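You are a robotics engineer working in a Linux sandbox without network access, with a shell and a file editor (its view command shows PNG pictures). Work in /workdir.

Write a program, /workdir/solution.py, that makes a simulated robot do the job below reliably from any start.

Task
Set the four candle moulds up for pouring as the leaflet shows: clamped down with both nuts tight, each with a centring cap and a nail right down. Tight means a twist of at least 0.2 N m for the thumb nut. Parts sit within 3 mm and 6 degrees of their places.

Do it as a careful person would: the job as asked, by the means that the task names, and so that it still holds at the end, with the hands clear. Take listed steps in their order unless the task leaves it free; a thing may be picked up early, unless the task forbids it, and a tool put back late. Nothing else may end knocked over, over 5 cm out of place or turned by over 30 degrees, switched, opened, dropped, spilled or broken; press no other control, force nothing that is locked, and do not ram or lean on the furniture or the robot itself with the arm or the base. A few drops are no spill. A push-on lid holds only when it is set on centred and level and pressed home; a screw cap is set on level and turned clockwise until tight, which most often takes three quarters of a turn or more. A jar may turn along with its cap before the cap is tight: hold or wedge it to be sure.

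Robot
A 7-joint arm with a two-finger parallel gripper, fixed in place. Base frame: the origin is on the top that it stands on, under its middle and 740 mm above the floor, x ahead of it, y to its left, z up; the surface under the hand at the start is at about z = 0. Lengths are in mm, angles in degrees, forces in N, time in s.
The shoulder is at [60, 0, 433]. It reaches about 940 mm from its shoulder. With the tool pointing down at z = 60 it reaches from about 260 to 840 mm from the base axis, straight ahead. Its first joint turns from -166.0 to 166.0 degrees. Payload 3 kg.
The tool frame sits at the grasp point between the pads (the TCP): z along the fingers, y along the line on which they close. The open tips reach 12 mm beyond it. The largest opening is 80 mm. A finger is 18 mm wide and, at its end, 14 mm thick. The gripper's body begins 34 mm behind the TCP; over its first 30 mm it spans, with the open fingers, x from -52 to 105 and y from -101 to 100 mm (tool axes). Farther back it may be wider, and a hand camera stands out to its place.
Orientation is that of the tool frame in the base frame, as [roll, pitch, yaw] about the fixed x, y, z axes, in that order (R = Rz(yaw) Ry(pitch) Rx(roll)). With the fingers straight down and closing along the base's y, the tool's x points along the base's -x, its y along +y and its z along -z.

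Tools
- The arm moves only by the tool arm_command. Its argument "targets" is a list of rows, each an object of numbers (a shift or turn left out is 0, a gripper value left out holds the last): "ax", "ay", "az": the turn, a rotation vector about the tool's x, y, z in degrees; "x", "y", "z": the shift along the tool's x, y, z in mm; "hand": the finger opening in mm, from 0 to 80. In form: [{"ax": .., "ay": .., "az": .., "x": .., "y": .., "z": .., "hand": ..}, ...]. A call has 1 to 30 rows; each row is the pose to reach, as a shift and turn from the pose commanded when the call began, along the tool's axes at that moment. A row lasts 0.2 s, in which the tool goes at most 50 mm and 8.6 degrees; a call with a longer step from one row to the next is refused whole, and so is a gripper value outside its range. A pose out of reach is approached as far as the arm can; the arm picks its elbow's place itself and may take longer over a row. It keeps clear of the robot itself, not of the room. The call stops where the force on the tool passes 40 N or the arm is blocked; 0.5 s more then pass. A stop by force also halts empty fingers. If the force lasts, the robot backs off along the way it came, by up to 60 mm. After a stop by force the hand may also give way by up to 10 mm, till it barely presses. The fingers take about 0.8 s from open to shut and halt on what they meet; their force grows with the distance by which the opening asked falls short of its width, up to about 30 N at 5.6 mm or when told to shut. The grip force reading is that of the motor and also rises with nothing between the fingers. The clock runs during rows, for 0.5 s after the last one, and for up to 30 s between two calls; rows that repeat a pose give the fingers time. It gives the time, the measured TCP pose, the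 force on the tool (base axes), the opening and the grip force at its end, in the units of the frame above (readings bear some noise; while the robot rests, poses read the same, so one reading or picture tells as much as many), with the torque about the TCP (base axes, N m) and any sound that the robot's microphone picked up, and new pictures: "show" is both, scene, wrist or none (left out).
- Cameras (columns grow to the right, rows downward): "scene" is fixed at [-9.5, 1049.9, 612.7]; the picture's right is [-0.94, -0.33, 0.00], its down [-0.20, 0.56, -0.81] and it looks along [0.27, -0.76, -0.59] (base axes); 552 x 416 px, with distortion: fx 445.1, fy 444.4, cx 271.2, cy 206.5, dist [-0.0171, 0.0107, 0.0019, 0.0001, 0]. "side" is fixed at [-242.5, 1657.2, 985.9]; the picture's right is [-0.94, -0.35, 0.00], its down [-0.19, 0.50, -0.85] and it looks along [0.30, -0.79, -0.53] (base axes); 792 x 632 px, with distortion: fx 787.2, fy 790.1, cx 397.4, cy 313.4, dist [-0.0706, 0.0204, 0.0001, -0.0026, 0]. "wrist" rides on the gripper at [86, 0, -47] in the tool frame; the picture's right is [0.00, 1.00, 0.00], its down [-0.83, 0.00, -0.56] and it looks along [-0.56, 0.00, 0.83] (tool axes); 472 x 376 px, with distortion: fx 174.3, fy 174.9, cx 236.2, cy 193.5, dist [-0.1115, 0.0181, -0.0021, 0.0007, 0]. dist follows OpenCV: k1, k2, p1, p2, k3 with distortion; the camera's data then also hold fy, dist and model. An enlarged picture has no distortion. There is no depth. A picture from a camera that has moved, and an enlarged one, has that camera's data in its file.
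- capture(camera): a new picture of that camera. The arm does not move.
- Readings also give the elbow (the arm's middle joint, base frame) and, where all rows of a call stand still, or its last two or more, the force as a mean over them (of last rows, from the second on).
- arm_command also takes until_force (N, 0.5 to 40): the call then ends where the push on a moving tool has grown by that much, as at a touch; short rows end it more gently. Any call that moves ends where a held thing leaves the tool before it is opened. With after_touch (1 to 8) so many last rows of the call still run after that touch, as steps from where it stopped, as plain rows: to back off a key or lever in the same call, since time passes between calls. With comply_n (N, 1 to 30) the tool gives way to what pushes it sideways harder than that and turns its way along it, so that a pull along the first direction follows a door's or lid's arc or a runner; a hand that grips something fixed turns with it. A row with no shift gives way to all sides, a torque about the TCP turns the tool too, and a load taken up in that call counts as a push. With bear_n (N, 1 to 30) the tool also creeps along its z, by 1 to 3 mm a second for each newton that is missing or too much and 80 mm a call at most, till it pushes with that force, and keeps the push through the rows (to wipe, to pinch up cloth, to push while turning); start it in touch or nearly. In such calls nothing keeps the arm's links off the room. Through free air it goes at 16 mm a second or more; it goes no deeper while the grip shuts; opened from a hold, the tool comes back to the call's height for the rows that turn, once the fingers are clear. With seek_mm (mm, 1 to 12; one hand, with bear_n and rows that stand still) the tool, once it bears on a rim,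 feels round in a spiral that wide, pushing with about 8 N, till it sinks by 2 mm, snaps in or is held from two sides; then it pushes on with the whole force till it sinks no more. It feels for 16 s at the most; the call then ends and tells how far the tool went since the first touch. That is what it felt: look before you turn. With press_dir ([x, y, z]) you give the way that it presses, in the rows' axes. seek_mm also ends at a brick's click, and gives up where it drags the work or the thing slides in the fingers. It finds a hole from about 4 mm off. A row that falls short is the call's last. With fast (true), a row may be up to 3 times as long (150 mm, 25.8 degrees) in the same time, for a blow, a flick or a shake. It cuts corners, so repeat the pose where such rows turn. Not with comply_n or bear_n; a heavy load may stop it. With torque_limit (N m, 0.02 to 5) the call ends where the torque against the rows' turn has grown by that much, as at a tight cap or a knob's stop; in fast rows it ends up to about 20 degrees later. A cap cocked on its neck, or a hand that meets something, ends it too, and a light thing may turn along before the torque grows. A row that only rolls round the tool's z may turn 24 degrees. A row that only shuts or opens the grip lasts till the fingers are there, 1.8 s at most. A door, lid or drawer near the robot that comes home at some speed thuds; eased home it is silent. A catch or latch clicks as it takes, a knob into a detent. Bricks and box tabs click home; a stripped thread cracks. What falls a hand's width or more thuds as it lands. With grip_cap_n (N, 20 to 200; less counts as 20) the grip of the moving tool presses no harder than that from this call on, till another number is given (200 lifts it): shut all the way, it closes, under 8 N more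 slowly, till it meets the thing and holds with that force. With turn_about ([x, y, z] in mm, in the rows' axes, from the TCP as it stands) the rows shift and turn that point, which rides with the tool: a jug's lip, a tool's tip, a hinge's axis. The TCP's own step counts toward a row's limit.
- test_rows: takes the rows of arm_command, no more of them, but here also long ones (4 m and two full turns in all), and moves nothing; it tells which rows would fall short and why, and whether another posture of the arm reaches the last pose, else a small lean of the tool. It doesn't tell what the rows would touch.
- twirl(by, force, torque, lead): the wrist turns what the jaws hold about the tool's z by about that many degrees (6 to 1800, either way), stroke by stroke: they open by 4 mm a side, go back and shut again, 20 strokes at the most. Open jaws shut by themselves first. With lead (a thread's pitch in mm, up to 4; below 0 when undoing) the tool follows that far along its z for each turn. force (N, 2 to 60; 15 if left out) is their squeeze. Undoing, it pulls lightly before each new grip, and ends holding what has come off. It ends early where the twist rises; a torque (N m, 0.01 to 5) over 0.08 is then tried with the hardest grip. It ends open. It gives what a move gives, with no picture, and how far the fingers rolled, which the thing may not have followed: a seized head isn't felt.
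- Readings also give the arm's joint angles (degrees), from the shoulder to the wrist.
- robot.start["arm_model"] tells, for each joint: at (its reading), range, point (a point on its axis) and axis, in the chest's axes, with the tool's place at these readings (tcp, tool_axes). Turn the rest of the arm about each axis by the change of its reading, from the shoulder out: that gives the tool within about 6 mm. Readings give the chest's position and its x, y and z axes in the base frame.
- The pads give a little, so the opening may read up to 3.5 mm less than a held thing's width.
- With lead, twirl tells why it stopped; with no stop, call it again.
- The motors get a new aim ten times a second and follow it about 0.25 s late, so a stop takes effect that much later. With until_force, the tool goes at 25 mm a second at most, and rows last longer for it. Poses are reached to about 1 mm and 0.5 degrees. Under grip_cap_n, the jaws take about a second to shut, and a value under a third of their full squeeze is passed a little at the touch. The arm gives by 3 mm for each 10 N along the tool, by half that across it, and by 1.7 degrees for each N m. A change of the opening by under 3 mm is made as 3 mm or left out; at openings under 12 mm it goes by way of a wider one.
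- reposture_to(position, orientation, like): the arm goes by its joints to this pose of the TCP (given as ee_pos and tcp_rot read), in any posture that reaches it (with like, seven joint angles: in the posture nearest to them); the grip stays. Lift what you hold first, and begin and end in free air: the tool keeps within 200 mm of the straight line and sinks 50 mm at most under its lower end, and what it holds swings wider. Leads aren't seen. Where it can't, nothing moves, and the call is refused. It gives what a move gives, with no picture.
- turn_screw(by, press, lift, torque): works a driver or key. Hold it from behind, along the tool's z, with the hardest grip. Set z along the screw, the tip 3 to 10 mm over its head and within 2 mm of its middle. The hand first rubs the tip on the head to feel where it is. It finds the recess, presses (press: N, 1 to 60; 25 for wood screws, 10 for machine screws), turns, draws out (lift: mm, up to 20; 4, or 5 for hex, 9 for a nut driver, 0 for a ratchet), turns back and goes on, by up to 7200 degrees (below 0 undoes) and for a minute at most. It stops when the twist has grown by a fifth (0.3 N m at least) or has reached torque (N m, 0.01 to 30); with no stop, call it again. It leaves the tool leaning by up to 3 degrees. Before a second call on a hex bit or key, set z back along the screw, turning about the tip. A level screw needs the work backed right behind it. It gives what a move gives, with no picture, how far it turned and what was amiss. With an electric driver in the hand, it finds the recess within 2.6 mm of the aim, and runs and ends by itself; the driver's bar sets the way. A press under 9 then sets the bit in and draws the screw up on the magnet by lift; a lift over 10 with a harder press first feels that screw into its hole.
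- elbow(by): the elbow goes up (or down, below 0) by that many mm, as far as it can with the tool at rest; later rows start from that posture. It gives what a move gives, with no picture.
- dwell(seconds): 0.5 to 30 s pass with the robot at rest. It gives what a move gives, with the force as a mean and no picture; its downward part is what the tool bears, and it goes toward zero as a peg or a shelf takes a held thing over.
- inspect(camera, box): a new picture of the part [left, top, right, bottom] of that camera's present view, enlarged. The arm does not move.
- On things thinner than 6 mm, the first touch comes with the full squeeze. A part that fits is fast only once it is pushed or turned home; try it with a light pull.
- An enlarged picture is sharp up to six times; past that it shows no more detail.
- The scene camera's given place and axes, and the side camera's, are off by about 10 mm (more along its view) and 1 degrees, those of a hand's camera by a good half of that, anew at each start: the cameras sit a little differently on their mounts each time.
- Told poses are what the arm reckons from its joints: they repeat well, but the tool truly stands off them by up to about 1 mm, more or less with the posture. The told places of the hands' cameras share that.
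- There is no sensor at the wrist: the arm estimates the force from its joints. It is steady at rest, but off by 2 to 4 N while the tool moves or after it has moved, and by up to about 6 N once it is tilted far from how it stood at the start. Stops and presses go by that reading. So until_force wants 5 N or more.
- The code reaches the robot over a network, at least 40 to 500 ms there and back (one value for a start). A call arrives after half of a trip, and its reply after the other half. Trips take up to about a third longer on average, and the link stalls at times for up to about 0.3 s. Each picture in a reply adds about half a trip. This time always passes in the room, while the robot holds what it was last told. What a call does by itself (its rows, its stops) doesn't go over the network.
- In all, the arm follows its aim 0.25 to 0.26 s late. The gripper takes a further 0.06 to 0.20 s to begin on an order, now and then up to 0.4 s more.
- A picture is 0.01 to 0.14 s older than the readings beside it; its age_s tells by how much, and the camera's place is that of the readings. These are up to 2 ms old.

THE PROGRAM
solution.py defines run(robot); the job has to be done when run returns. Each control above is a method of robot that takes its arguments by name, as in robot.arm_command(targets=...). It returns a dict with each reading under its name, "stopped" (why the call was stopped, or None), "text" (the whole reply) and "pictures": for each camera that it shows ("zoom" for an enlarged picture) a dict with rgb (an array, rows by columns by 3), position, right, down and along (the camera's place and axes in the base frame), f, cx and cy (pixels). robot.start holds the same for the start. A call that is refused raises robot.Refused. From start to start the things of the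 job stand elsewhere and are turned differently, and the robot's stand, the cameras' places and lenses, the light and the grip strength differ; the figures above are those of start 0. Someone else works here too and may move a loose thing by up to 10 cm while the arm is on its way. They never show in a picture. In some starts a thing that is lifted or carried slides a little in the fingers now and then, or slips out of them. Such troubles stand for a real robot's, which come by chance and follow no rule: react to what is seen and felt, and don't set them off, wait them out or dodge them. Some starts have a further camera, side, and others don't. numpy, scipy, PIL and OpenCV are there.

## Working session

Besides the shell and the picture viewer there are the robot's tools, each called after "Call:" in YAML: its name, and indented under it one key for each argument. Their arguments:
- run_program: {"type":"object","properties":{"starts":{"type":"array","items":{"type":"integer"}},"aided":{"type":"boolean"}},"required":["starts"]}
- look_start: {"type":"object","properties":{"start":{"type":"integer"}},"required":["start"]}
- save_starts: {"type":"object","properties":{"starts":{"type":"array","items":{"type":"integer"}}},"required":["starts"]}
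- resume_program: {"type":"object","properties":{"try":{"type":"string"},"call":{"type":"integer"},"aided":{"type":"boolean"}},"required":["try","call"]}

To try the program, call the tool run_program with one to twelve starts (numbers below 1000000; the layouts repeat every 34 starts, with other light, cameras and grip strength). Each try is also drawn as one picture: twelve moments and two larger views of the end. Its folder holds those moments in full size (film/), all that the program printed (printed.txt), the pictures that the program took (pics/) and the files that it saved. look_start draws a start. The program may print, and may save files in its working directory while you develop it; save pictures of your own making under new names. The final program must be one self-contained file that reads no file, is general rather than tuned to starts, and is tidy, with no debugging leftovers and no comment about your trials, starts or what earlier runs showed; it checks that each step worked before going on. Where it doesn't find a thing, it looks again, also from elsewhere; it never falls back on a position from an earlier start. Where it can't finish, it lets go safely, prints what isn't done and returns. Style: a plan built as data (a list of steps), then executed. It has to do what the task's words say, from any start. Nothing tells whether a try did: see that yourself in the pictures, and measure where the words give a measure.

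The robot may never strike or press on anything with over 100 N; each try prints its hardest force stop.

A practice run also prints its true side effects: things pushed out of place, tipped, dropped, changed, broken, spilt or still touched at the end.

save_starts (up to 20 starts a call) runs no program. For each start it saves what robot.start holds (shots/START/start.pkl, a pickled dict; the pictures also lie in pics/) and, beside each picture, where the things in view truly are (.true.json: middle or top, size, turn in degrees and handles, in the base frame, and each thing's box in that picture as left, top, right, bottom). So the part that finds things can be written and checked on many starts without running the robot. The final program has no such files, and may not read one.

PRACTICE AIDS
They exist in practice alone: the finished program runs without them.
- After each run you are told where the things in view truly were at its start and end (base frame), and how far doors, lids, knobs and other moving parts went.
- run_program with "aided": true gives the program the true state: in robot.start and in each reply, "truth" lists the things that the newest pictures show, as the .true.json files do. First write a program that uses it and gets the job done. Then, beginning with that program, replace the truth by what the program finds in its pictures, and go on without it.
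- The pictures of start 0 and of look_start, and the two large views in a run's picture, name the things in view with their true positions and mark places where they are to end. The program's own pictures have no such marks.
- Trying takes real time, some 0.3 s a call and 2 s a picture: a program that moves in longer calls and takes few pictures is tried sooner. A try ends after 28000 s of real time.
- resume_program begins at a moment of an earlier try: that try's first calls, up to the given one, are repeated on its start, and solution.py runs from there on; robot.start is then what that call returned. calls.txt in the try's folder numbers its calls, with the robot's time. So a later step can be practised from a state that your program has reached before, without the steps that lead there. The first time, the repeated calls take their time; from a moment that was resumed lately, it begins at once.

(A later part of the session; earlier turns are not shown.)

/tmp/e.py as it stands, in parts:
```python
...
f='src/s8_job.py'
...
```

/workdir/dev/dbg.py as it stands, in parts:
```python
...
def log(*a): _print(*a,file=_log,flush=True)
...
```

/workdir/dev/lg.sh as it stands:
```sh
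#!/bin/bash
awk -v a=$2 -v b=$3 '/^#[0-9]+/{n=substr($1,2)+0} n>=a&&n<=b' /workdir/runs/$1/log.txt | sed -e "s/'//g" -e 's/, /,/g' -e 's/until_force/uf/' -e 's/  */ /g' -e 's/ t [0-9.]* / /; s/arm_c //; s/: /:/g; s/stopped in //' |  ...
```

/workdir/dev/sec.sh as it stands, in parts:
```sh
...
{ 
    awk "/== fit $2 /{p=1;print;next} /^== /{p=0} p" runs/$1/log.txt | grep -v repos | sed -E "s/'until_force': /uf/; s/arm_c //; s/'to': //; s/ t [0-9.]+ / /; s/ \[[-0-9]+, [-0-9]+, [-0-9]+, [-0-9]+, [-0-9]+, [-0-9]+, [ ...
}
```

Call:
run_program:
  starts: [204,206,207,210,215,216,217,219,220,221,231,233]

```text
start 204: the program ran to its end; ended at 1280 s after 490 calls; force stops 0; side effects: none; picture: runs/028_start204/film.png
truly, at the start (base frame, mm): cooling plate middle [257.0, 368.0, 43.0], turned -98.0 degrees; single mould middle [297.0, 179.0, 43.0], turned -91.0 degrees; centring cap middle [202.0, 182.0, 21.0], turned -91.0 degrees; long nail middle [274.0, 688.0, 59.0], turned -90.0 degrees; single mould middle [311.0, 97.0, 43.0], turned -7.0 degrees; centring cap middle [200.0, 100.0, 21.0], turned -91.0 degrees; long nail middle [274.0, 643.0, 59.0], turned -90.0 degrees; single mould middle [392.0, 177.0, 43.0], turned -91.0 degrees; centring cap middle [198.0, 18.0, 21.0], turned -91.0 degrees; long nail middle [274.0, 598.0, 59.0], turned -90.0 degrees; single mould middle [390.0, 95.0, 43.0], turned -91.0 degrees; centring cap middle [293.0, 15.0, 21.0], turned -91.0 degrees; long nail middle [274.0, 553.0, 59.0], turned -90.0 degrees; clamp plate middle [382.0, 620.0, 25.0], turned -90.0 degrees; thumb nut middle [201.0, 686.0, 17.0], turned -119.0 degrees; thumb nut middle [212.0, 575.0, 17.0], turned -90.0 degrees
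truly, at the end (base frame, mm): cooling plate middle [257.0, 368.0, 43.0], turned -98.0 degrees; single mould middle [226.0, 409.0, 44.0], turned -44.0 degrees; centring cap middle [216.0, 336.0, 82.0], turned -97.0 degrees; long nail middle [216.0, 336.0, 64.0], turned -135.0 degrees; single mould middle [299.0, 400.0, 44.0], turned 26.0 degrees; centring cap middle [227.0, 409.0, 83.0], turned 82.0 degrees; long nail middle [289.0, 326.0, 64.0], turned -138.0 degrees; single mould middle [216.0, 336.0, 44.0], turned -74.0 degrees; centring cap middle [300.0, 400.0, 83.0], turned -98.0 degrees; long nail middle [227.0, 409.0, 64.0], turned -135.0 degrees; single mould middle [289.0, 326.0, 44.0], turned -57.0 degrees; centring cap middle [289.0, 327.0, 82.0], turned -98.0 degrees; long nail middle [300.0, 400.0, 64.0], turned -91.0 degrees; clamp plate middle [258.0, 368.0, 78.0], turned -98.0 degrees; thumb nut middle [245.0, 278.0, 76.0], turned -107.0 degrees; thumb nut middle [270.0, 457.0, 76.0], turned -66.0 degrees
#381 fit cap 4: the arm fell short on its way down
#490 The moulds are ready for pouring.

start 206: the program ran to its end; ended at 1881 s after 590 calls; force stops 0; side effects: none; picture: runs/028_start206/film.png
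truly, at the start (base frame, mm): cooling plate middle [244.0, 261.0, 43.0], turned -98.0 degrees; single mould middle [320.0, 79.0, 43.0], turned -91.0 degrees; centring cap middle [225.0, 81.0, 21.0], turned -91.0 degrees; long nail middle [274.0, 588.0, 59.0], turned -90.0 degrees; single mould middle [319.0, -3.0, 43.0], turned -91.0 degrees; centring cap middle [224.0, -1.0, 21.0], turned -91.0 degrees; long nail middle [274.0, 543.0, 59.0], turned -90.0 degrees; single mould middle [415.0, 77.0, 43.0], turned -91.0 degrees; centring cap middle [222.0, -83.0, 21.0], turned -91.0 degrees; long nail middle [274.0, 498.0, 59.0], turned -90.0 degrees; single mould middle [414.0, -5.0, 43.0], turned -91.0 degrees; centring cap middle [317.0, -85.0, 21.0], turned -91.0 degrees; long nail middle [274.0, 453.0, 59.0], turned -90.0 degrees; clamp plate middle [382.0, 520.0, 25.0], turned -90.0 degrees; thumb nut middle [212.0, 555.0, 17.0], turned -90.0 degrees; thumb nut middle [171.0, 442.0, 11.0], turned -76.0 degrees
truly, at the end (base frame, mm): cooling plate middle [238.0, 261.0, 43.0], turned -101.0 degrees; single mould middle [209.0, 304.0, 44.0], turned -32.0 degrees; centring cap middle [267.0, 218.0, 83.0], turned -101.0 degrees; long nail middle [194.0, 231.0, 64.0], turned -10.0 degrees; single mould middle [281.0, 291.0, 44.0], turned -57.0 degrees; centring cap middle [281.0, 291.0, 82.0], turned -102.0 degrees; long nail middle [267.0, 217.0, 64.0], turned -57.0 degrees; single mould middle [194.0, 231.0, 44.0], turned -76.0 degrees; centring cap middle [208.0, 304.0, 83.0], turned -101.0 degrees; long nail middle [208.0, 304.0, 64.0], turned -64.0 degrees; single mould middle [267.0, 217.0, 44.0], turned -60.0 degrees; centring cap middle [194.0,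 231.0, 83.0], turned 80.0 degrees; long nail middle [281.0, 291.0, 64.0], turned -124.0 degrees; clamp plate middle [238.0, 262.0, 78.0], turned -101.0 degrees; thumb nut middle [221.0, 172.0, 76.0], turned 96.0 degrees; thumb nut middle [255.0, 349.0, 76.0], turned -138.0 degrees
#158 fit nut 1: the nut has left the fingers
#182 fit nut 1: the nut has left the fingers
#215 fit nut 1: the nut isn't seen where it was let go
#590 The moulds are ready for pouring.

start 207: the program ran to its end; ended at 1496 s after 527 calls; force stops 1, the hardest at 41 N; side effects: none; picture: runs/028_start207/film.png
truly, at the start (base frame, mm): cooling plate middle [271.0, 260.0, 43.0], turned -14.0 degrees; single mould middle [321.0, 75.0, 43.0], turned -96.0 degrees; centring cap middle [226.0, 86.0, 21.0], turned -96.0 degrees; long nail middle [276.0, 589.0, 59.0], turned -92.0 degrees; single mould middle [312.0, -6.0, 43.0], turned -96.0 degrees; centring cap middle [217.0, 4.0, 21.0], turned -96.0 degrees; long nail middle [275.0, 544.0, 59.0], turned -92.0 degrees; single mould middle [415.0, 64.0, 43.0], turned -96.0 degrees; centring cap middle [208.0, -77.0, 21.0], turned -96.0 degrees; long nail middle [274.0, 499.0, 59.0], turned -92.0 degrees; single mould middle [406.0, -17.0, 43.0], turned -96.0 degrees; centring cap middle [302.0, -88.0, 21.0], turned -96.0 degrees; long nail middle [272.0, 454.0, 59.0], turned -92.0 degrees; clamp plate middle [382.0, 518.0, 25.0], turned -92.0 degrees; thumb nut middle [214.0, 598.0, 17.0], turned 125.0 degrees; thumb nut middle [231.0, 451.0, 17.0], turned 161.0 degrees
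truly, at the end (base frame, mm): cooling plate middle [281.0, 248.0, 43.0], turned -9.0 degrees; single mould middle [251.0, 290.0, 44.0], turned -62.0 degrees; centring cap middle [312.0, 206.0, 82.0], turned -11.0 degrees; long nail middle [239.0, 218.0, 64.0], turned -59.0 degrees; single mould middle [324.0, 279.0, 44.0], turned -43.0 degrees; centring cap middle [324.0, 279.0, 82.0], turned -9.0 degrees; long nail middle [312.0, 206.0, 64.0], turned -153.0 degrees; single mould middle [239.0, 218.0, 44.0], turned -48.0 degrees; centring cap middle [251.0, 291.0, 83.0], turned -9.0 degrees; long nail middle [251.0, 291.0, 64.0], turned -93.0 degrees; single mould middle [311.0, 206.0, 44.0], turned -27.0 degrees; centring cap middle [239.0, 218.0, 83.0], turned -11.0 degrees; long nail middle [324.0, 279.0, 64.0], turned -122.0 degrees; clamp plate middle [282.0, 249.0, 78.0], turned 171.0 degrees; thumb nut middle [370.0, 233.0, 76.0], turned -37.0 degrees; thumb nut middle [192.0, 262.0, 76.0], turned 164.0 degrees
#247 run nut 2 down: the cooling plate isn't where it was
#527 The moulds are ready for pouring.

start 210: the program ran to its end; ended at 1677 s after 533 calls; force stops 0; side effects: none; picture: runs/028_start210/film.png
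truly, at the start (base frame, mm): cooling plate middle [239.0, 245.0, 43.0], turned -91.0 degrees; single mould middle [315.0, 82.0, 43.0], turned -90.0 degrees; centring cap middle [220.0, 82.0, 21.0], turned -90.0 degrees; long nail middle [274.0, 588.0, 59.0], turned -90.0 degrees; single mould middle [315.0, 0.0, 43.0], turned -90.0 degrees; centring cap middle [220.0, 0.0, 21.0], turned -90.0 degrees; long nail middle [274.0, 543.0, 59.0], turned -90.0 degrees; single mould middle [410.0, 82.0, 43.0], turned -90.0 degrees; centring cap middle [220.0, -82.0, 21.0], turned -90.0 degrees; long nail middle [274.0, 498.0, 59.0], turned -90.0 degrees; single mould middle [410.0, 0.0, 43.0], turned -90.0 degrees; centring cap middle [315.0, -82.0, 21.0], turned -90.0 degrees; long nail middle [274.0, 453.0, 59.0], turned -90.0 degrees; clamp plate middle [382.0, 520.0, 25.0], turned -90.0 degrees; thumb nut middle [166.0, 604.0, 13.0], turned 96.0 degrees; thumb nut middle [170.0, 458.0, 10.0], turned 168.0 degrees
truly, at the end (base frame, mm): cooling plate middle [234.0, 244.0, 43.0], turned -94.0 degrees; single mould middle [200.0, 285.0, 44.0], turned -38.0 degrees; centring cap middle [195.0, 211.0, 83.0], turned 85.0 degrees; long nail middle [195.0, 211.0, 64.0], turned -19.0 degrees; single mould middle [274.0, 279.0, 44.0], turned -62.0 degrees; centring cap middle [274.0, 278.0, 83.0], turned -95.0 degrees; long nail middle [269.0, 205.0, 64.0], turned -41.0 degrees; single mould middle [195.0, 211.0, 44.0], turned -77.0 degrees; centring cap middle [200.0, 285.0, 83.0], turned -94.0 degrees; long nail middle [201.0, 285.0, 64.0], turned -94.0 degrees; single mould middle [269.0, 205.0, 44.0], turned -77.0 degrees; centring cap middle [269.0, 205.0, 82.0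], turned -95.0 degrees; long nail middle [274.0, 278.0, 64.0], turned -85.0 degrees; clamp plate middle [235.0, 244.0, 78.0], turned -94.0 degrees; thumb nut middle [227.0, 155.0, 76.0], turned -62.0 degrees; thumb nut middle [241.0, 334.0, 76.0], turned -166.0 degrees
#104 fit mould 3: the fingers didn't close on the mould
#120 fit mould 3: the mould isn't where it was
#533 The moulds are ready for pouring.

start 215: the program ran to its end; ended at 1644 s after 528 calls; force stops 0; side effects: none; picture: runs/028_start215/film.png
truly, at the start (base frame, mm): cooling plate middle [262.0, 158.0, 43.0], turned -90.0 degrees; single mould middle [304.0, -16.0, 43.0], turned -94.0 degrees; centring cap middle [209.0, -10.0, 21.0], turned -94.0 degrees; long nail middle [274.0, 488.0, 59.0], turned -90.0 degrees; single mould middle [299.0, -98.0, 43.0], turned -94.0 degrees; centring cap middle [204.0, -92.0, 21.0], turned -94.0 degrees; long nail middle [274.0, 443.0, 59.0], turned -90.0 degrees; single mould middle [399.0, -23.0, 43.0], turned -94.0 degrees; centring cap middle [199.0, -174.0, 21.0], turned -94.0 degrees; long nail middle [274.0, 398.0, 59.0], turned -90.0 degrees; single mould middle [377.0, -108.0, 43.0], turned -26.0 degrees; centring cap middle [293.0, -180.0, 21.0], turned -94.0 degrees; long nail middle [274.0, 353.0, 59.0], turned -90.0 degrees; clamp plate middle [388.0, 394.0, 25.0], turned -87.0 degrees; thumb nut middle [170.0, 498.0, 10.0], turned 28.0 degrees; thumb nut middle [209.0, 326.0, 17.0], turned 41.0 degrees
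truly, at the end (base frame, mm): cooling plate middle [257.0, 159.0, 43.0], turned -93.0 degrees; single mould middle [296.0, 194.0, 44.0], turned -67.0 degrees; centring cap middle [218.0, 124.0, 82.0], turned -93.0 degrees; long nail middle [218.0, 124.0, 64.0], turned -48.0 degrees; single mould middle [293.0, 121.0, 44.0], turned -52.0 degrees; centring cap middle [295.0, 194.0, 83.0], turned -93.0 degrees; long nail middle [222.0, 197.0, 64.0], turned -39.0 degrees; single mould middle [219.0, 124.0, 44.0], turned -82.0 degrees; centring cap middle [292.0, 120.0, 82.0], turned -92.0 degrees; long nail middle [292.0, 120.0, 64.0], turned 177.0 degrees; single mould middle [222.0, 197.0, 44.0], turned 17.0 degrees; centring cap middle [222.0, 197.0, 83.0], turned -94.0 degrees; long nail middle [295.0, 194.0, 64.0], turned -100.0 degrees; clamp plate middle [258.0, 159.0, 78.0], turned 87.0 degrees; thumb nut middle [261.0, 249.0, 76.0], turned 80.0 degrees; thumb nut middle [253.0, 69.0, 76.0], turned 117.0 degrees
#437 fit nail 1: the nail isn't seen where it was let go
#528 The moulds are ready for pouring.

start 216: the program ran to its end; ended at 1426 s after 475 calls; force stops 0; side effects: none; picture: runs/028_start216/film.png
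truly, at the start (base frame, mm): cooling plate middle [242.0, 253.0, 43.0], turned -87.0 degrees; single mould middle [288.0, 86.0, 43.0], turned -89.0 degrees; centring cap middle [193.0, 84.0, 21.0], turned -89.0 degrees; long nail middle [277.0, 584.0, 59.0], turned -92.0 degrees; single mould middle [290.0, 4.0, 43.0], turned -89.0 degrees; centring cap middle [195.0, 2.0, 21.0], turned -89.0 degrees; long nail middle [275.0, 539.0, 59.0], turned -92.0 degrees; single mould middle [383.0, 89.0, 43.0], turned -89.0 degrees; centring cap middle [197.0, -80.0, 21.0], turned -89.0 degrees; long nail middle [274.0, 494.0, 59.0], turned -92.0 degrees; single mould middle [385.0, 7.0, 43.0], turned -89.0 degrees; centring cap middle [292.0, -78.0, 21.0], turned -89.0 degrees; long nail middle [272.0, 449.0, 59.0], turned -92.0 degrees; clamp plate middle [382.0, 513.0, 25.0], turned -92.0 degrees; thumb nut middle [237.0, 568.0, 17.0], turned 115.0 degrees; thumb nut middle [214.0, 433.0, 17.0], turned -37.0 degrees
truly, at the end (base frame, mm): cooling plate middle [237.0, 252.0, 43.0], turned -90.0 degrees; single mould middle [200.0, 290.0, 44.0], turned -61.0 degrees; centring cap middle [200.0, 216.0, 83.0], turned 91.0 degrees; long nail middle [200.0, 216.0, 64.0], turned -6.0 degrees; single mould middle [274.0, 290.0, 44.0], turned -78.0 degrees; centring cap middle [275.0, 289.0, 83.0], turned -87.0 degrees; long nail middle [274.0, 216.0, 64.0], turned -61.0 degrees; single mould middle [200.0, 216.0, 44.0], turned -63.0 degrees; centring cap middle [199.0, 290.0, 83.0], turned -89.0 degrees; long nail middle [199.0, 290.0, 64.0], turned -127.0 degrees; single mould middle [274.0, 216.0, 44.0], turned -72.0 degrees; centring cap middle [274.0, 216.0, 82.0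], turned -91.0 degrees; long nail middle [275.0, 289.0, 64.0], turned -82.0 degrees; clamp plate middle [237.0, 252.0, 78.0], turned -90.0 degrees; thumb nut middle [237.0, 162.0, 76.0], turned -103.0 degrees; thumb nut middle [237.0, 342.0, 76.0], turned -23.0 degrees
#475 The moulds are ready for pouring.

start 217: the program ran to its end; ended at 1517 s after 501 calls; force stops 0; side effects: none; picture: runs/028_start217/film.png
truly, at the start (base frame, mm): cooling plate middle [263.0, 294.0, 43.0], turned -93.0 degrees; single mould middle [295.0, 130.0, 43.0], turned -89.0 degrees; centring cap middle [200.0, 128.0, 21.0], turned -89.0 degrees; long nail middle [274.0, 638.0, 59.0], turned -90.0 degrees; single mould middle [315.0, 44.0, 43.0], turned -93.0 degrees; centring cap middle [201.0, 46.0, 21.0], turned -89.0 degrees; long nail middle [274.0, 593.0, 59.0], turned -90.0 degrees; single mould middle [407.0, 148.0, 43.0], turned -105.0 degrees; centring cap middle [202.0, -36.0, 21.0], turned -89.0 degrees; long nail middle [274.0, 548.0, 59.0], turned -90.0 degrees; single mould middle [391.0, 50.0, 43.0], turned -89.0 degrees; centring cap middle [297.0, -34.0, 21.0], turned -89.0 degrees; long nail middle [274.0, 503.0, 59.0], turned -90.0 degrees; clamp plate middle [382.0, 570.0, 25.0], turned -90.0 degrees; thumb nut middle [196.0, 633.0, 17.0], turned 27.0 degrees; thumb nut middle [169.0, 505.0, 10.0], turned -152.0 degrees
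truly, at the end (base frame, mm): cooling plate middle [250.0, 276.0, 43.0], turned -87.0 degrees; single mould middle [210.0, 311.0, 44.0], turned -83.0 degrees; centring cap middle [215.0, 237.0, 83.0], turned 92.0 degrees; long nail middle [215.0, 237.0, 64.0], turned -29.0 degrees; single mould middle [285.0, 315.0, 44.0], turned -33.0 degrees; centring cap middle [210.0, 312.0, 83.0], turned -88.0 degrees; long nail middle [289.0, 241.0, 64.0], turned -95.0 degrees; single mould middle [215.0, 237.0, 44.0], turned -77.0 degrees; centring cap middle [285.0, 316.0, 83.0], turned -86.0 degrees; long nail middle [210.0, 311.0, 64.0], turned -126.0 degrees; single mould middle [288.0, 242.0, 44.0], turned -73.0 degrees; centring cap middle [289.0, 241.0, 83.0], turned -87.0 degrees; long nail middle [285.0, 315.0, 64.0], turned -95.0 degrees; clamp plate middle [250.0, 277.0, 78.0], turned -87.0 degrees; thumb nut middle [254.0, 186.0, 76.0], turned -99.0 degrees; thumb nut middle [245.0, 366.0, 76.0], turned 177.0 degrees
#264 tighten nut 2: the arm fell short: the held thing left the tool; the commanded pose is now the measured one
#283 tighten nut 2: the cooling plate isn't where it was
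#501 The moulds are ready for pouring.

start 219: the program ran to its end; ended at 469 s after 183 calls; force stops 0; side effects: none; picture: runs/028_start219/film.png
truly, at the start (base frame, mm): cooling plate middle [247.0, 265.0, 43.0], turned -80.0 degrees; single mould middle [304.0, 77.0, 43.0], turned -96.0 degrees; centring cap middle [209.0, 87.0, 21.0], turned -96.0 degrees; long nail middle [274.0, 588.0, 59.0], turned -90.0 degrees; single mould middle [295.0, -4.0, 43.0], turned -96.0 degrees; centring cap middle [200.0, 6.0, 21.0], turned -96.0 degrees; long nail middle [274.0, 543.0, 59.0], turned -90.0 degrees; single mould middle [398.0, 67.0, 43.0], turned -96.0 degrees; centring cap middle [192.0, -76.0, 21.0], turned -96.0 degrees; long nail middle [274.0, 498.0, 59.0], turned -90.0 degrees; single mould middle [389.0, -15.0, 43.0], turned -96.0 degrees; centring cap middle [286.0, -86.0, 21.0], turned -96.0 degrees; long nail middle [274.0, 453.0, 59.0], turned -90.0 degrees; clamp plate middle [382.0, 520.0, 25.0], turned -90.0 degrees; thumb nut middle [164.0, 566.0, 13.0], turned -101.0 degrees; thumb nut middle [226.0, 462.0, 17.0], turned -104.0 degrees
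truly, at the end (base frame, mm): cooling plate middle [247.0, 265.0, 43.0], turned -81.0 degrees; single mould middle [204.0, 295.0, 44.0], turned -55.0 degrees; centring cap middle [209.0, 87.0, 21.0], turned -96.0 degrees; long nail middle [274.0, 588.0, 59.0], turned -90.0 degrees; single mould middle [277.0, 307.0, 44.0], turned -57.0 degrees; centring cap middle [200.0, 6.0, 21.0], turned -96.0 degrees; long nail middle [274.0, 543.0, 59.0], turned -90.0 degrees; single mould middle [216.0, 222.0, 44.0], turned -87.0 degrees; centring cap middle [192.0, -76.0, 21.0], turned -96.0 degrees; long nail middle [274.0, 498.0, 59.0], turned -90.0 degrees; single mould middle [289.0, 234.0, 44.0], turned -54.0 degrees; centring cap middle [286.0, -86.0, 21.0], turned -96.0 degrees; long nail middle [274.0, 453.0, 59.0], turned -90.0 degrees; clamp plate middle [247.0, 264.0, 78.0], turned -80.0 degrees; thumb nut middle [261.0, 176.0, 83.0], turned -177.0 degrees; thumb nut middle [225.0, 444.0, 22.0], turned -180.0 degrees
#127 clear nuts from the plate's side: the nut has left the fingers
#182 fit nut 2: no nut was found that the hand can take
#182 fit nut 2: no nut was found that the hand can take
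#182 fit nut 2: no nut was found that the hand can take
#182 fit nut 2: no nut was found that the hand can take
#182 fit nut 2: no nut was found that the hand can take
#182 fit nut 2: no nut was found that the hand can take
#182 fit nut 2: no nut was found that the hand can take
#182 fit nut 2: no nut was found that the hand can take
#182 fit nut 2: no nut was found that the hand can take
#182 fit nut 2: no nut was found that the hand can take
#182 fit nut 2: no nut was found that the hand can take
#182 fit nut 2: no nut was found that the hand can take
#182 fit nut 2: no nut was found that the hand can take
#182 fit nut 2: no nut was found that the hand can take
#182 fit nut 2: no nut was found that the hand can take
#183 Not done: fit nut 2, run nut 2 down, run nut 1 down, tighten nut 1, tighten nut 2, tighten nut 1, tighten nut 2, nip nut 1 up, nip nut 2 up, fit cap 1, fit cap 2, fit cap 3, fit cap 4, fit nail 1, fit nail 2, fit nail 3, fit nail 4, press nail 1 home, press nail 2 home, press nail 3 home, press nail 4 home, check the set-up

start 220: the program ran to its end; ended at 1531 s after 492 calls; force stops 0; side effects: none; picture: runs/028_start220/film.png
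truly, at the start (base frame, mm): cooling plate middle [253.0, 263.0, 43.0], turned -96.0 degrees; single mould middle [317.0, 90.0, 43.0], turned -92.0 degrees; centring cap middle [222.0, 92.0, 21.0], turned -92.0 degrees; long nail middle [274.0, 588.0, 59.0], turned -90.0 degrees; single mould middle [315.0, 8.0, 43.0], turned -92.0 degrees; centring cap middle [220.0, 10.0, 21.0], turned -92.0 degrees; long nail middle [274.0, 543.0, 59.0], turned -90.0 degrees; single mould middle [431.0, 92.0, 43.0], turned 28.0 degrees; centring cap middle [218.0, -72.0, 21.0], turned -92.0 degrees; long nail middle [274.0, 498.0, 59.0], turned -90.0 degrees; single mould middle [410.0, 5.0, 43.0], turned -92.0 degrees; centring cap middle [313.0, -74.0, 21.0], turned -92.0 degrees; long nail middle [274.0, 453.0, 59.0], turned -90.0 degrees; clamp plate middle [382.0, 520.0, 25.0], turned -90.0 degrees; thumb nut middle [211.0, 567.0, 17.0], turned -97.0 degrees; thumb nut middle [237.0, 424.0, 17.0], turned 84.0 degrees
truly, at the end (base frame, mm): cooling plate middle [246.0, 262.0, 43.0], turned -99.0 degrees; single mould middle [216.0, 305.0, 44.0], turned -74.0 degrees; centring cap middle [204.0, 232.0, 83.0], turned -100.0 degrees; long nail middle [204.0, 232.0, 64.0], turned -17.0 degrees; single mould middle [289.0, 293.0, 44.0], turned -39.0 degrees; centring cap middle [289.0, 293.0, 83.0], turned -101.0 degrees; long nail middle [276.0, 219.0, 64.0], turned -69.0 degrees; single mould middle [204.0, 232.0, 44.0], turned 66.0 degrees; centring cap middle [216.0, 305.0, 83.0], turned -99.0 degrees; long nail middle [216.0, 305.0, 64.0], turned -78.0 degrees; single mould middle [277.0, 219.0, 44.0], turned -60.0 degrees; centring cap middle [276.0, 219.0,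 82.0], turned -98.0 degrees; long nail middle [289.0, 293.0, 64.0], turned -120.0 degrees; clamp plate middle [247.0, 262.0, 78.0], turned -100.0 degrees; thumb nut middle [232.0, 173.0, 76.0], turned 58.0 degrees; thumb nut middle [261.0, 351.0, 76.0], turned 32.0 degrees
#283 tighten nut 2: the cooling plate isn't where it was
#492 The moulds are ready for pouring.

start 221: the program ran to its end; ended at 1791 s after 493 calls; force stops 0; side effects: none; picture: runs/028_start221/film.png
truly, at the start (base frame, mm): cooling plate middle [250.0, 169.0, 43.0], turned -98.0 degrees; single mould middle [310.0, -20.0, 43.0], turned -97.0 degrees; centring cap middle [216.0, -9.0, 21.0], turned -97.0 degrees; long nail middle [274.0, 488.0, 59.0], turned -90.0 degrees; single mould middle [300.0, -101.0, 43.0], turned -97.0 degrees; centring cap middle [206.0, -90.0, 21.0], turned -97.0 degrees; long nail middle [274.0, 443.0, 59.0], turned -90.0 degrees; single mould middle [404.0, -31.0, 43.0], turned -97.0 degrees; centring cap middle [196.0, -171.0, 21.0], turned -97.0 degrees; long nail middle [274.0, 398.0, 59.0], turned -90.0 degrees; single mould middle [395.0, -112.0, 43.0], turned -97.0 degrees; centring cap middle [291.0, -183.0, 21.0], turned -97.0 degrees; long nail middle [274.0, 353.0, 59.0], turned -90.0 degrees; clamp plate middle [382.0, 420.0, 25.0], turned -90.0 degrees; thumb nut middle [190.0, 490.0, 17.0], turned -151.0 degrees; thumb nut middle [212.0, 375.0, 17.0], turned -90.0 degrees
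truly, at the end (base frame, mm): cooling plate middle [240.0, 172.0, 43.0], turned -104.0 degrees; single mould middle [286.0, 198.0, 44.0], turned -62.0 degrees; centring cap middle [285.0, 198.0, 83.0], turned 76.0 degrees; long nail middle [195.0, 145.0, 64.0], turned -58.0 degrees; single mould middle [214.0, 217.0, 44.0], turned -21.0 degrees; centring cap middle [213.0, 217.0, 82.0], turned -104.0 degrees; long nail middle [267.0, 126.0, 64.0], turned -62.0 degrees; single mould middle [267.0, 126.0, 44.0], turned -66.0 degrees; centring cap middle [267.0, 126.0, 83.0], turned -104.0 degrees; long nail middle [213.0, 217.0, 64.0], turned -64.0 degrees; single mould middle [196.0, 145.0, 44.0], turned 20.0 degrees; centring cap middle [195.0, 145.0, 82.0], turned -104.0 degrees; long nail middle [285.0, 198.0, 64.0], turned -81.0 degrees; clamp plate middle [241.0, 172.0, 78.0], turned -104.0 degrees; thumb nut middle [218.0, 85.0, 76.0], turned 34.0 degrees; thumb nut middle [262.0, 259.0, 76.0], turned -165.0 degrees
#493 The moulds are ready for pouring.

start 231: the program ran to its end; ended at 1614 s after 505 calls; force stops 0; side effects: none; picture: runs/028_start231/film.png
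truly, at the start (base frame, mm): cooling plate middle [262.0, 264.0, 43.0], turned -82.0 degrees; single mould middle [315.0, 82.0, 43.0], turned -90.0 degrees; centring cap middle [220.0, 82.0, 21.0], turned -90.0 degrees; long nail middle [274.0, 588.0, 59.0], turned -90.0 degrees; single mould middle [315.0, 0.0, 43.0], turned -90.0 degrees; centring cap middle [220.0, 0.0, 21.0], turned -90.0 degrees; long nail middle [274.0, 543.0, 59.0], turned -90.0 degrees; single mould middle [434.0, 95.0, 43.0], turned 25.0 degrees; centring cap middle [220.0, -82.0, 21.0], turned -90.0 degrees; long nail middle [274.0, 498.0, 59.0], turned -90.0 degrees; single mould middle [410.0, 0.0, 43.0], turned -90.0 degrees; centring cap middle [315.0, -82.0, 21.0], turned -90.0 degrees; long nail middle [274.0, 453.0, 59.0], turned -90.0 degrees; clamp plate middle [382.0, 520.0, 25.0], turned -90.0 degrees; thumb nut middle [170.0, 559.0, 11.0], turned -24.0 degrees; thumb nut middle [238.0, 425.0, 17.0], turned -47.0 degrees
truly, at the end (base frame, mm): cooling plate middle [257.0, 262.0, 43.0], turned -83.0 degrees; single mould middle [298.0, 229.0, 44.0], turned -92.0 degrees; centring cap middle [298.0, 229.0, 83.0], turned -83.0 degrees; long nail middle [224.0, 220.0, 64.0], turned -41.0 degrees; single mould middle [290.0, 303.0, 44.0], turned -34.0 degrees; centring cap middle [289.0, 303.0, 83.0], turned -82.0 degrees; long nail middle [217.0, 294.0, 64.0], turned -122.0 degrees; single mould middle [225.0, 220.0, 44.0], turned 64.0 degrees; centring cap middle [217.0, 294.0, 82.0], turned -82.0 degrees; long nail middle [298.0, 229.0, 64.0], turned -136.0 degrees; single mould middle [216.0, 294.0, 44.0], turned -40.0 degrees; centring cap middle [224.0, 220.0,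 82.0], turned -83.0 degrees; long nail middle [289.0, 303.0, 64.0], turned -122.0 degrees; clamp plate middle [258.0, 261.0, 78.0], turned -83.0 degrees; thumb nut middle [246.0, 351.0, 76.0], turned -11.0 degrees; thumb nut middle [267.0, 172.0, 76.0], turned 107.0 degrees
#505 The moulds are ready for pouring.

start 233: the program ran to its end; ended at 1325 s after 484 calls; force stops 0; side effects: none; picture: runs/028_start233/film.png
truly, at the start (base frame, mm): cooling plate middle [250.0, 364.0, 43.0], turned -93.0 degrees; single mould middle [305.0, 186.0, 43.0], turned -92.0 degrees; centring cap middle [210.0, 188.0, 21.0], turned -92.0 degrees; long nail middle [278.0, 697.0, 59.0], turned -91.0 degrees; single mould middle [303.0, 104.0, 43.0], turned -92.0 degrees; centring cap middle [208.0, 106.0, 21.0], turned -92.0 degrees; long nail middle [278.0, 652.0, 59.0], turned -91.0 degrees; single mould middle [400.0, 183.0, 43.0], turned -92.0 degrees; centring cap middle [206.0, 24.0, 21.0], turned -92.0 degrees; long nail middle [277.0, 607.0, 59.0], turned -91.0 degrees; single mould middle [378.0, 107.0, 43.0], turned -172.0 degrees; centring cap middle [301.0, 22.0, 21.0], turned -92.0 degrees; long nail middle [277.0, 562.0, 59.0], turned -91.0 degrees; clamp plate middle [385.0, 628.0, 25.0], turned -91.0 degrees; thumb nut middle [173.0, 691.0, 10.0], turned 117.0 degrees; thumb nut middle [215.0, 584.0, 17.0], turned -91.0 degrees
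truly, at the end (base frame, mm): cooling plate middle [249.0, 364.0, 43.0], turned -93.0 degrees; single mould middle [214.0, 403.0, 44.0], turned -68.0 degrees; centring cap middle [209.0, 329.0, 83.0], turned -92.0 degrees; long nail middle [209.0, 329.0, 64.0], turned -131.0 degrees; single mould middle [288.0, 399.0, 44.0], turned -53.0 degrees; centring cap middle [214.0, 403.0, 83.0], turned -93.0 degrees; long nail middle [285.0, 326.0, 64.0], turned -71.0 degrees; single mould middle [210.0, 329.0, 44.0], turned -52.0 degrees; centring cap middle [288.0, 400.0, 82.0], turned -93.0 degrees; long nail middle [214.0, 403.0, 64.0], turned -71.0 degrees; single mould middle [284.0, 325.0, 44.0], turned -156.0 degrees; centring cap middle [285.0, 325.0, 82.0], turned -92.0 degrees; long nail middle [288.0, 400.0, 64.0], turned -116.0 degrees; clamp plate middle [250.0, 364.0, 78.0], turned -93.0 degrees; thumb nut middle [254.0, 454.0, 76.0], turned 97.0 degrees; thumb nut middle [244.0, 274.0, 76.0], turned 123.0 degrees
#484 The moulds are ready for pouring.
```

```bash
cd /workdir && for s in 219 217 207 220 215 204 206; do cp -r runs/028_start$s/pics my/keep/$s; done; cat dev/ls.sh; f(){ awk -v a=$2 -v b=$3 '/^#/{n=substr($1,2)+0} n>=a&&n<=b' runs/$1/log.txt | sed -E "s/'until_force': /uf/; s/arm_c //; s/'to': //; s/ t [0-9.]+ / /; s/, /,/g; s/  +/ /g; s/'//g" | cut -c1-${4:-230}; }; f 028_start217 232 266; echo; f 028_start207 205 232
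```

```text
#!/bin/bash
/workdir/dev/lg.sh $1 $2 $3 400 | grep -v -E "^#[0-9]+ repos \{dq:[0-9]+\}.*\] *$|^#[0-9]+ \{to:\[[-0-9]+,[-0-9]+,[-0-9]+,0,0,0\].*\] *$" | sed -E 's/ \[[-0-9]+,[-0-9]+,[-0-9]+,[-0-9]+,[-0-9]+,[-0-9]+,[-0-9]+\] ?/ /' | cut -c1-${4:-170}
#232 {[0,0,0,0,0,0,38]} [257.5,206.3,140.0] F [0.2,-1.5,2.0] w 39.6 0.1 [54,9,3,172,36,-1,39] 
 sight_assembly #233 0.67 n302 [-1.1 1.4 1.1 0. 0. 0. ] [261.3 294.7 1.1 0. 0. 86.5]
#234 {uf9,[0,-1,24,0,0,0]} [256.5,205.5,116.5] F [-0.6,-0.1,2.1] w 39.6 0.1 [40,17,17,169,44,-8,31] 
 over_nut #235 0.90 [-0.7 -1.6 -1.9 0. 0. -0. ] [257.5 204. 70.7 0. 0. 86.5]
#236 {uf9,[-2,0,27,0,0,0]} [258.2,204.6,89.7] F [0.3,-0.8,1.4] w 39.6 0.1 [34,26,21,166,41,-14,31] 
#237 twirl {by: 613.91,force: 15,torque: 0.4,lead: 1.25} [254.9,202.3,86.9] F [-0.1,-0.8,0.8] w 40.6 0.0 [24,31,34,161,68,-19,81] [0.14,0.11,0.08] [fingers rolled: 614.0,strokes: 5]
#238 {[-1,0,-53,0,0,0]} [254.6,202.3,140.6] F [0.1,-0.7,0.5] w 40.6 0.0 [71,10,-10,170,53,2,102] 
#239 repos {dq: 1} [256.3,204.9,140.2] F [-1.2,-0.4,2.1] w 40.6 0.1 [57,9,1,171,43,0,64] 
#240 {[0,0,0,0,0,0,38]} [256.2,204.9,140.2] F [-1.1,-0.4,2.0] w 37.6 0.2 [57,9,1,171,43,0,64] 
 sight_assembly #241 0.69 n209 [-0.8 2.3 -0.3 0. 0. -1.2] [260.9 293.9 -0.3 0. 0. 85.3]
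#242 {uf9,[1,-1,27,0,0,1]} [254.5,204.6,113.1] F [-0.4,-0.8,3.7] w 37.6 0.1 [39,18,20,168,49,-8,58] 
 over_nut #243 0.85 [-0.7 -0.5 -2.4 0. 0. -0. ] [253.9 203.5 68.3 0. 0. 85.3]
== tighten nut 1 #243 [297436,206920] cpu 297
#244 {[0,0,-28,0,0,0]} [254.7,204.2,141.0] F [0.4,-0.7,-0.1] w 37.6 0.0 [58,9,0,171,44,0,64] 
#245 repos {dq: 1} [253.4,204.8,140.1] F [-0.5,-0.5,2.0] w 37.6 0.1 [58,9,2,171,45,0,64] 
 sight_assembly #246 0.85 n215 [-0.9 -0.8 0.1 0. 0. 1.2] [259.7 293.1 0.1 0. 0. 86.5]
#247 {uf9,[-1,1,29,0,0,-1]} [254.5,203.9,111.3] F [0.5,0.1,1.4] w 37.6 0.0 [38,19,21,168,51,-9,56] 
 over_nut #248 0.88 [0.2 0.1 0.3 0. 0. 0. ] [254.1 203.4 68.6 0. 0. 86.5]
#249 {uf9,[0,0,25,0,0,0]} [254.7,203.7,85.9] F [-0.7,-1.2,2.3] w 37.6 0.0 [31,28,25,166,47,-16,56] 
#250 twirl {by: 400.0,force: 30,torque: 0.4,lead: 1.25} [252.4,202.9,85.6] F [-0.6,-2.1,2.0] w 38.7 0.1 [32,28,24,166,44,-16,52] [0.3,-0.02,0.14] the twist at the wrist rose to the torque asked for [fingers rolled: 227.0,strokes: 
#251 {[0,0,-55,0,0,0]} [252.3,203.1,140.5] F [0.0,0.2,1.3] w 38.7 0.0 [57,9,2,171,46,-1,56] 
#252 repos {dq: 5} [254.3,203.5,140.3] F [0.4,-0.5,0.9] w 38.7 0.2 [57,9,1,172,42,0,35] 
 sight_assembly #253 0.75 n318 [-0.5 3.5 0.1 0. 0. -1.2] [258. 292.6 0.1 0. 0. 85.3]
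#254 {uf9,[3,-1,29,0,0,1]} [251.7,203.4,111.2] F [0.4,0.8,1.6] w 38.7 0.2 [36,19,22,169,46,-10,30] 
 over_nut #255 0.88 [-0.2 -0.1 -0.6 0. 0. 0. ] [250.8 202.8 68. 0. 0. 85.3]
== tighten nut 2 #255 [297436,206920] cpu 305
#256 {[0,0,-29,0,0,0]} [251.5,203.2,141.0] F [0.4,-1.2,1.1] w 38.7 0.1 [55,9,5,172,45,-1,34] 
#257 repos {dq: 2} [265.4,382.3,140.4] F [0.1,-1.8,-0.4] w 38.7 0.0 [73,20,-9,148,12,13,28] 
 sight_assembly #258 0.69 n284 [ 0. -1.3 -1. 0. 0. 0.2] [259.6 292.5 -1. 0. 0. 85.6]
#259 {uf9,[-2,-1,29,0,0,0]} [267.6,382.9,110.6] F [-0.5,-1.1,0.4] w 38.7 0.1 [70,25,-6,146,14,9,26] 
 over_nut #260 0.71 [-0.3 0.1 -1.1 0. 0. -0. ] [266.4 382. 67.8 0. 0. 85.6]
#261 {uf9,[0,0,26,0,0,0]} [267.5,382.7,84.9] F [-1.5,-0.8,1.5] w 38.7 0.1 [68,30,-3,144,14,6,25] 
#262 twirl {by: 400.0,force: 30,torque: 0.4,lead: 1.25} [266.1,381.6,85.1] F [2.8,0.5,1.4] w 24.4 30.3 [130,56,-55,137,86,43,119] [0.04,0.42,-0.1] the arm has no room for the strokes [fingers rolled: 291.0,strokes: 11]
#263 {[0,0,-56,0,0,0]} [266.1,381.6,85.1] F [2.6,0.2,1.4] w 24.4 30.0 [130,56,-55,137,86,43,119] [out of reach,approached as far as the arm can: row 1 (row 1: joint 7 at its end (1 is at the shoulder); short by 19.0 mm and 0.0 deg
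#264 repos {dq: 26} [259.1,351.6,130.9] F [-0.7,-0.5,0.4] w 0.0 26.5 [110,29,-44,143,46,35,97] the held thing left the tool 
!! tighten nut 2: the arm fell short: the held thing left the tool; the commanded pose is now the measured one
#265 {[-1,-3,-17,0,0,0]} [258.1,351.3,148.2] F [-0.2,0.5,0.2] w 0.0 26.4 [113,26,-47,144,43,36,100] 
#266 repos {dq: 2} [265.9,354.0,153.4] F [-0.8,-1.0,0.8] w 0.0 26.5 [97,19,-32,147,25,27,80] 

#205 repos {dq: 2} [182.6,283.9,142.5] F [1.0,2.2,-0.2] w 24.4 42.5 [92,10,-15,168,37,3,85] 
 sight_load #206 0.80 [ 0.4 -0.5 -0.4 -0.2 -0.2 0. ] [182.9 284. 128. -0.2 -0.1 0.8]
 sight_assembly #206 0.83 n529 [ 0.7 -1.4 -0.9 0. 0. 0.2] [271.3 261.4 -0.9 0. 0. 166.2]
#207 {uf9,[-1,0,24,0,0,0]} [183.6,282.5,118.0] F [0.0,1.5,1.6] w 24.4 43.3 [76,17,3,165,48,-2,75] 
 sight_load #208 0.79 [-0.1 -0.3 0.1 0. 0.1 -0. ] [183.7 282.5 103.6 -0.1 -0. 0.9]
 sight_assembly #208 0.83 n318 [ 0.3 -0.2 -0.9 0. 0. -0.3] [271.5 260.7 -0.9 0. 0. 165.9]
#209 {uf9,[0,0,13,0,0,0]} [183.6,282.6,105.4] F [0.4,0.6,-0.5] w 24.4 42.7 [69,21,9,163,49,-5,73] 
#210 {uf7,[0,0,19,0,0,0]} [183.5,282.9,95.5] F [-0.8,2.5,0.0] w 24.4 42.9 [65,24,13,162,49,-8,73] stopped in row 8: touch 
#211 {uf15,[-1,0,10,0,0,0]} [183.1,282.7,90.1] F [0.2,4.1,0.1] w 24.4 43.1 [63,25,14,162,48,-9,73] stopped in row 6: touch 
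#212 {[0,0,0,0,0,0,34]} [184.3,282.3,89.9] F [-0.2,2.4,0.0] w 34.5 0.0 [63,25,14,162,48,-9,72] 
#213 {[-2,1,-45,0,0,0]} [185.6,281.7,135.0] F [0.3,0.6,-0.9] w 34.5 0.1 [86,12,-8,167,43,2,79] 
 let_go #214 0.82 [-1.5 0.2 -0.3 0.1 0.4 -0. ] [182.7 282.9 75.1 0.1 0.4 0.9]
== run nut 2 down #214 [302560,140252] cpu 288
#215 {[-1,0,-5,0,0,0]} [186.2,281.4,139.6] F [0.5,1.5,-2.6] w 34.5 0.1 [89,11,-12,167,41,3,81] 
#216 repos {dq: 0} [184.5,282.7,140.0] F [-0.3,0.8,-0.5] w 34.5 0.1 [74,10,-2,169,20,1,51] 
#217 {[0,0,0,0,0,0,38]} [184.6,282.6,140.0] F [-0.3,0.7,-0.4] w 37.4 0.1 [74,10,-2,169,20,1,51] 
 sight_assembly #218 0.82 n484 [-0.2 -0.1 -0.7 0. 0. 0.3] [271.8 261.3 -0.7 0. 0. 166.2]
#219 {uf9,[0,-1,24,0,0,0]} [184.4,282.5,115.9] F [0.0,1.8,1.6] w 37.4 0.1 [66,17,5,167,21,-4,50] 
 over_nut #220 0.76 [ 0.5 0.3 -0.4 0. 0. 0. ] [183.9 282.5 75. 0. 0. 166.2]
#221 {uf9,[1,0,25,0,0,0]} [183.5,281.6,91.2] F [-1.3,2.0,0.4] w 37.4 0.1 [63,24,8,165,20,-10,50] 
#222 twirl {by: 700.0,force: 15,torque: 0.4,lead: 1.25} [184.0,282.0,88.6] F [0.3,1.7,0.4] w 38.9 0.1 [63,24,9,165,24,-9,27] [-0.06,0.1,-0.05] [fingers rolled: 700.0,strokes: 6]
#223 {[0,0,-51,0,0,0]} [183.7,281.9,140.3] F [0.9,3.3,-0.2] w 38.9 0.1 [76,10,-4,169,23,2,29] 
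#224 repos {dq: 3} [184.4,283.1,140.4] F [0.5,2.5,-0.6] w 38.9 0.0 [78,10,-5,169,25,1,33] 
 sight_assembly #225 0.64 n468 [ 0.4 0.4 -0.7 0. 0. 0.1] [271.4 261.2 -0.7 0. 0. 166.3]
#226 {uf9,[1,-1,24,0,0,0]} [184.4,282.0,115.9] F [0.2,2.4,0.9] w 38.9 0.1 [68,17,6,167,27,-4,30] 
 over_nut #227 0.78 [ 0.3 0.3 -2.4 0. 0. 0. ] [183.5 282.2 72.6 0. 0. 166.3]
#228 {uf9,[0,0,27,0,0,0]} [183.2,281.9,88.7] F [-0.1,2.3,0.9] w 38.9 0.1 [63,24,9,165,25,-10,30] 
#229 twirl {by: 700.0,force: 15,torque: 0.4,lead: 1.25} [193.9,270.7,86.5] F [1.5,1.9,-0.3] w 35.7 0.0 [67,24,0,166,9,-10,-1] [0.02,0.29,0.02] the force on the tool passed its limit at 41 N (the readings are from after the stop) [
#230 {[0,-2,-54,0,0,0]} [193.2,269.5,141.3] F [1.0,1.5,-1.8] w 35.7 0.0 [78,9,-10,171,10,1,-2] 
#231 repos {dq: 2} [184.1,282.1,139.3] F [0.1,1.1,0.0] w 35.7 0.1 [75,10,-3,169,19,1,-9] 
#232 {[0,0,0,0,0,0,38]} [184.3,282.3,140.6] F [0.2,0.7,0.0] w 38.6 0.0 [75,10,-3,169,19,1,-8] 
 sight_assembly #233 0.07 n396 [-0.8 4.9 0.1 0. 0. -1.3] [270.5 254.3 0.1 0. 0. 165.1]
 sight_assembly #234 0.10 n396 [-2.3 4.2 0.4 0. 0. -0.7] [272.3 255.5 0.4 0. 0. 165.6]
```

```bash
cd /workdir && cat > dev/f.sh <<'E'
f(){ awk -v a=$2 -v b=$3 '/^#/{n=substr($1,2)+0} n>=a&&n<=b' /workdir/runs/$1/log.txt | sed -E "s/'until_force': /uf/; s/arm_c //; s/'to': //; s/ t [0-9.]+ / /; s/, /,/g; s/  +/ /g; s/'//g" | cut -c1-${4:-230}; }
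E
. dev/f.sh; f 028_start220 264 270 260; echo; f 028_start204 378 382 400; echo; f 028_start215 432 438 150; grep GAUGE runs/026_start168/log.txt | tail -2; grep -n "LIMITS" src/s3_kinematics.py | head -3; grep -h "out of reach" runs/02[4-8]*/log.txt | grep -o "(row [0-9]*: [^;]*;" | sed 's/row [0-9]*//' | sort | uniq -c
```

```text
#265 {uf9,[1,-1,30,0,0,1]} [232.8,173.1,110.0] F [-0.8,-0.2,1.0] w 38.6 0.0 [53,22,8,156,127,-4,44] 
 over_nut #266 0.88 [ 0.8 0. -0.3 0. 0. -0. ] [232.4 173.1 68.3 0. 0. 84. ]
== tighten nut 2 #266 [299100,208944] cpu 316
#267 {[0,1,-30,0,0,0]} [233.2,172.9,140.8] F [1.8,0.2,-0.6] w 38.6 0.0 [27,18,33,158,126,-12,43] 
#268 repos {dq: 0} [251.0,351.6,140.0] F [0.9,-1.9,0.5] w 38.6 0.0 [80,17,-13,154,23,10,21] 
 sight_assembly #269 0.17 n295 [ 2.3 -4.7 -0. 0. 0. -0.8] [245.4 263.7 -0. 0. 0. 83.2]
 sight_assembly #270 0.36 n295 [ 1.4 -5.5 -0.4 0. 0. -1.3] [245.4 262.8 -0.4 0. 0. 82.7]

#378 repos {dq: 0} [198.6,18.0,142.2] F [-1.4,-1.4,0.7] w 23.8 0.2 [28,22,-34,162,-143,-18,-42] 
#379 {[0,0,0,0,0,0,28]} [198.6,18.0,142.2] F [-1.5,-1.3,0.6] w 27.9 0.0 [28,22,-34,162,-143,-18,-42] 
 sight #380 0.83 [ 1.1 0.1 -0.3 0. -0.6 -0.1] [199.3 18.2 8.7 -0.5 -0.1 88.8]
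#381 {uf9,[28,0,103,0,0,0]} [198.6,18.1,131.5] F [-2.6,-0.9,1.1] w 27.9 0.0 [23,23,-30,162,-141,-16,-45] ["out of reach,approached as far as the arm can: row 3 (row 3: the arm would meet the robots body; short by 4.0 mm and 0.0 degrees)"]
!! fit cap 4: the arm fell short on its way down
 grasp squar cap [199. 18. 20.] tilt 0 2 8s (lean 54,[0.0,-2.5,26.7,180.0,-55.0,90.0],14.5,0.0,8.1)
#382 {[-3,0,-10,0,0,0]} [198.4,18.0,142.0] F [-2.6,-0.5,-1.1] w 27.9 0.1 [28,22,-34,162,-143,-18,-42] 

#433 {uf9,[-6,0,10,0,0,0]} [221.7,126.2,181.5] F [2.4,0.6,1.2] w 3.1 22.9 [31,-2,8,167,-1,49,-3] 
#434 {uf7,[-39,-1,57,0,0,0]} [221.1,125.6,112.4] F [0.7,1.0,0.4] w 3.1 22.8 [34,15,4,164,-4,35,0] 
#435 {[0,0,0,0,0,0,13]} [221.1,125.7,112.3] F [0.7,1.1,0.3] w 13.3 0.1 [34,15,4,164,-4,35,0] 
#436 {[25,1,-37,0,0,0]} [220.6,125.4,157.6] F [2.1,0.4,-0.1] w 13.3 0.0 [34,4,5,167,-2,44,-2] 
 let_go #437 0.34 [-2.9 -3.6 8.6 0.8 -2.7 0. ] [218.9 120.5 22.7 2.5 -1.2 -47.9]
!! fit nail 1: the nail isnt seen where it was let go
#438 {[0,0,0,0,0,0,80]} [220.8,125.5,157.3] F [2.1,0.3,0.0] w 80.0 0.1 [34,4,5,167,-2,44,-2] 
   GAUGE curve nut 2 g43 y90 12:-0.27@87 12:-0.24@86 12:-0.24@86 12:-0.23@85 12:-0.25@85 12:-0.21@85 -30:0.30@114 -30:-0.05@127 -30:0.15@157 -30:0.12@172 12:0.08@173 12:0.02@173 12:-0.03@173 12:0.11@174 12:0.11@174 12:0.08@174 12:0.05@174 12:0.11@174 12:0.00@174 12:0.04@174 12:0.05@173 12:-0.06@174 12:0.04@174 12:0.02@174 12:0.04@174 12:-0.12@174
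   GAUGE curve nut 1 g42 y226 12:0.03@226 12:0.10@226 -30:0.45@227 -30:0.43@229
7:LIMITS = np.array([[-164, -99, -164, 6, -164, -33, -209], [164, 99, 164, 174, 164, 179, 119]])
45:    return np.minimum(joints - LIMITS[0], LIMITS[1] - joints)
57:    j7, wrist_side, shoulder_side = grid(np.radians(np.arange(*LIMITS[:, 6], 2)),
      1 (: joint 7 at its end (1 is at the shoulder);
      8 (: the arm would meet the robot's body;
```

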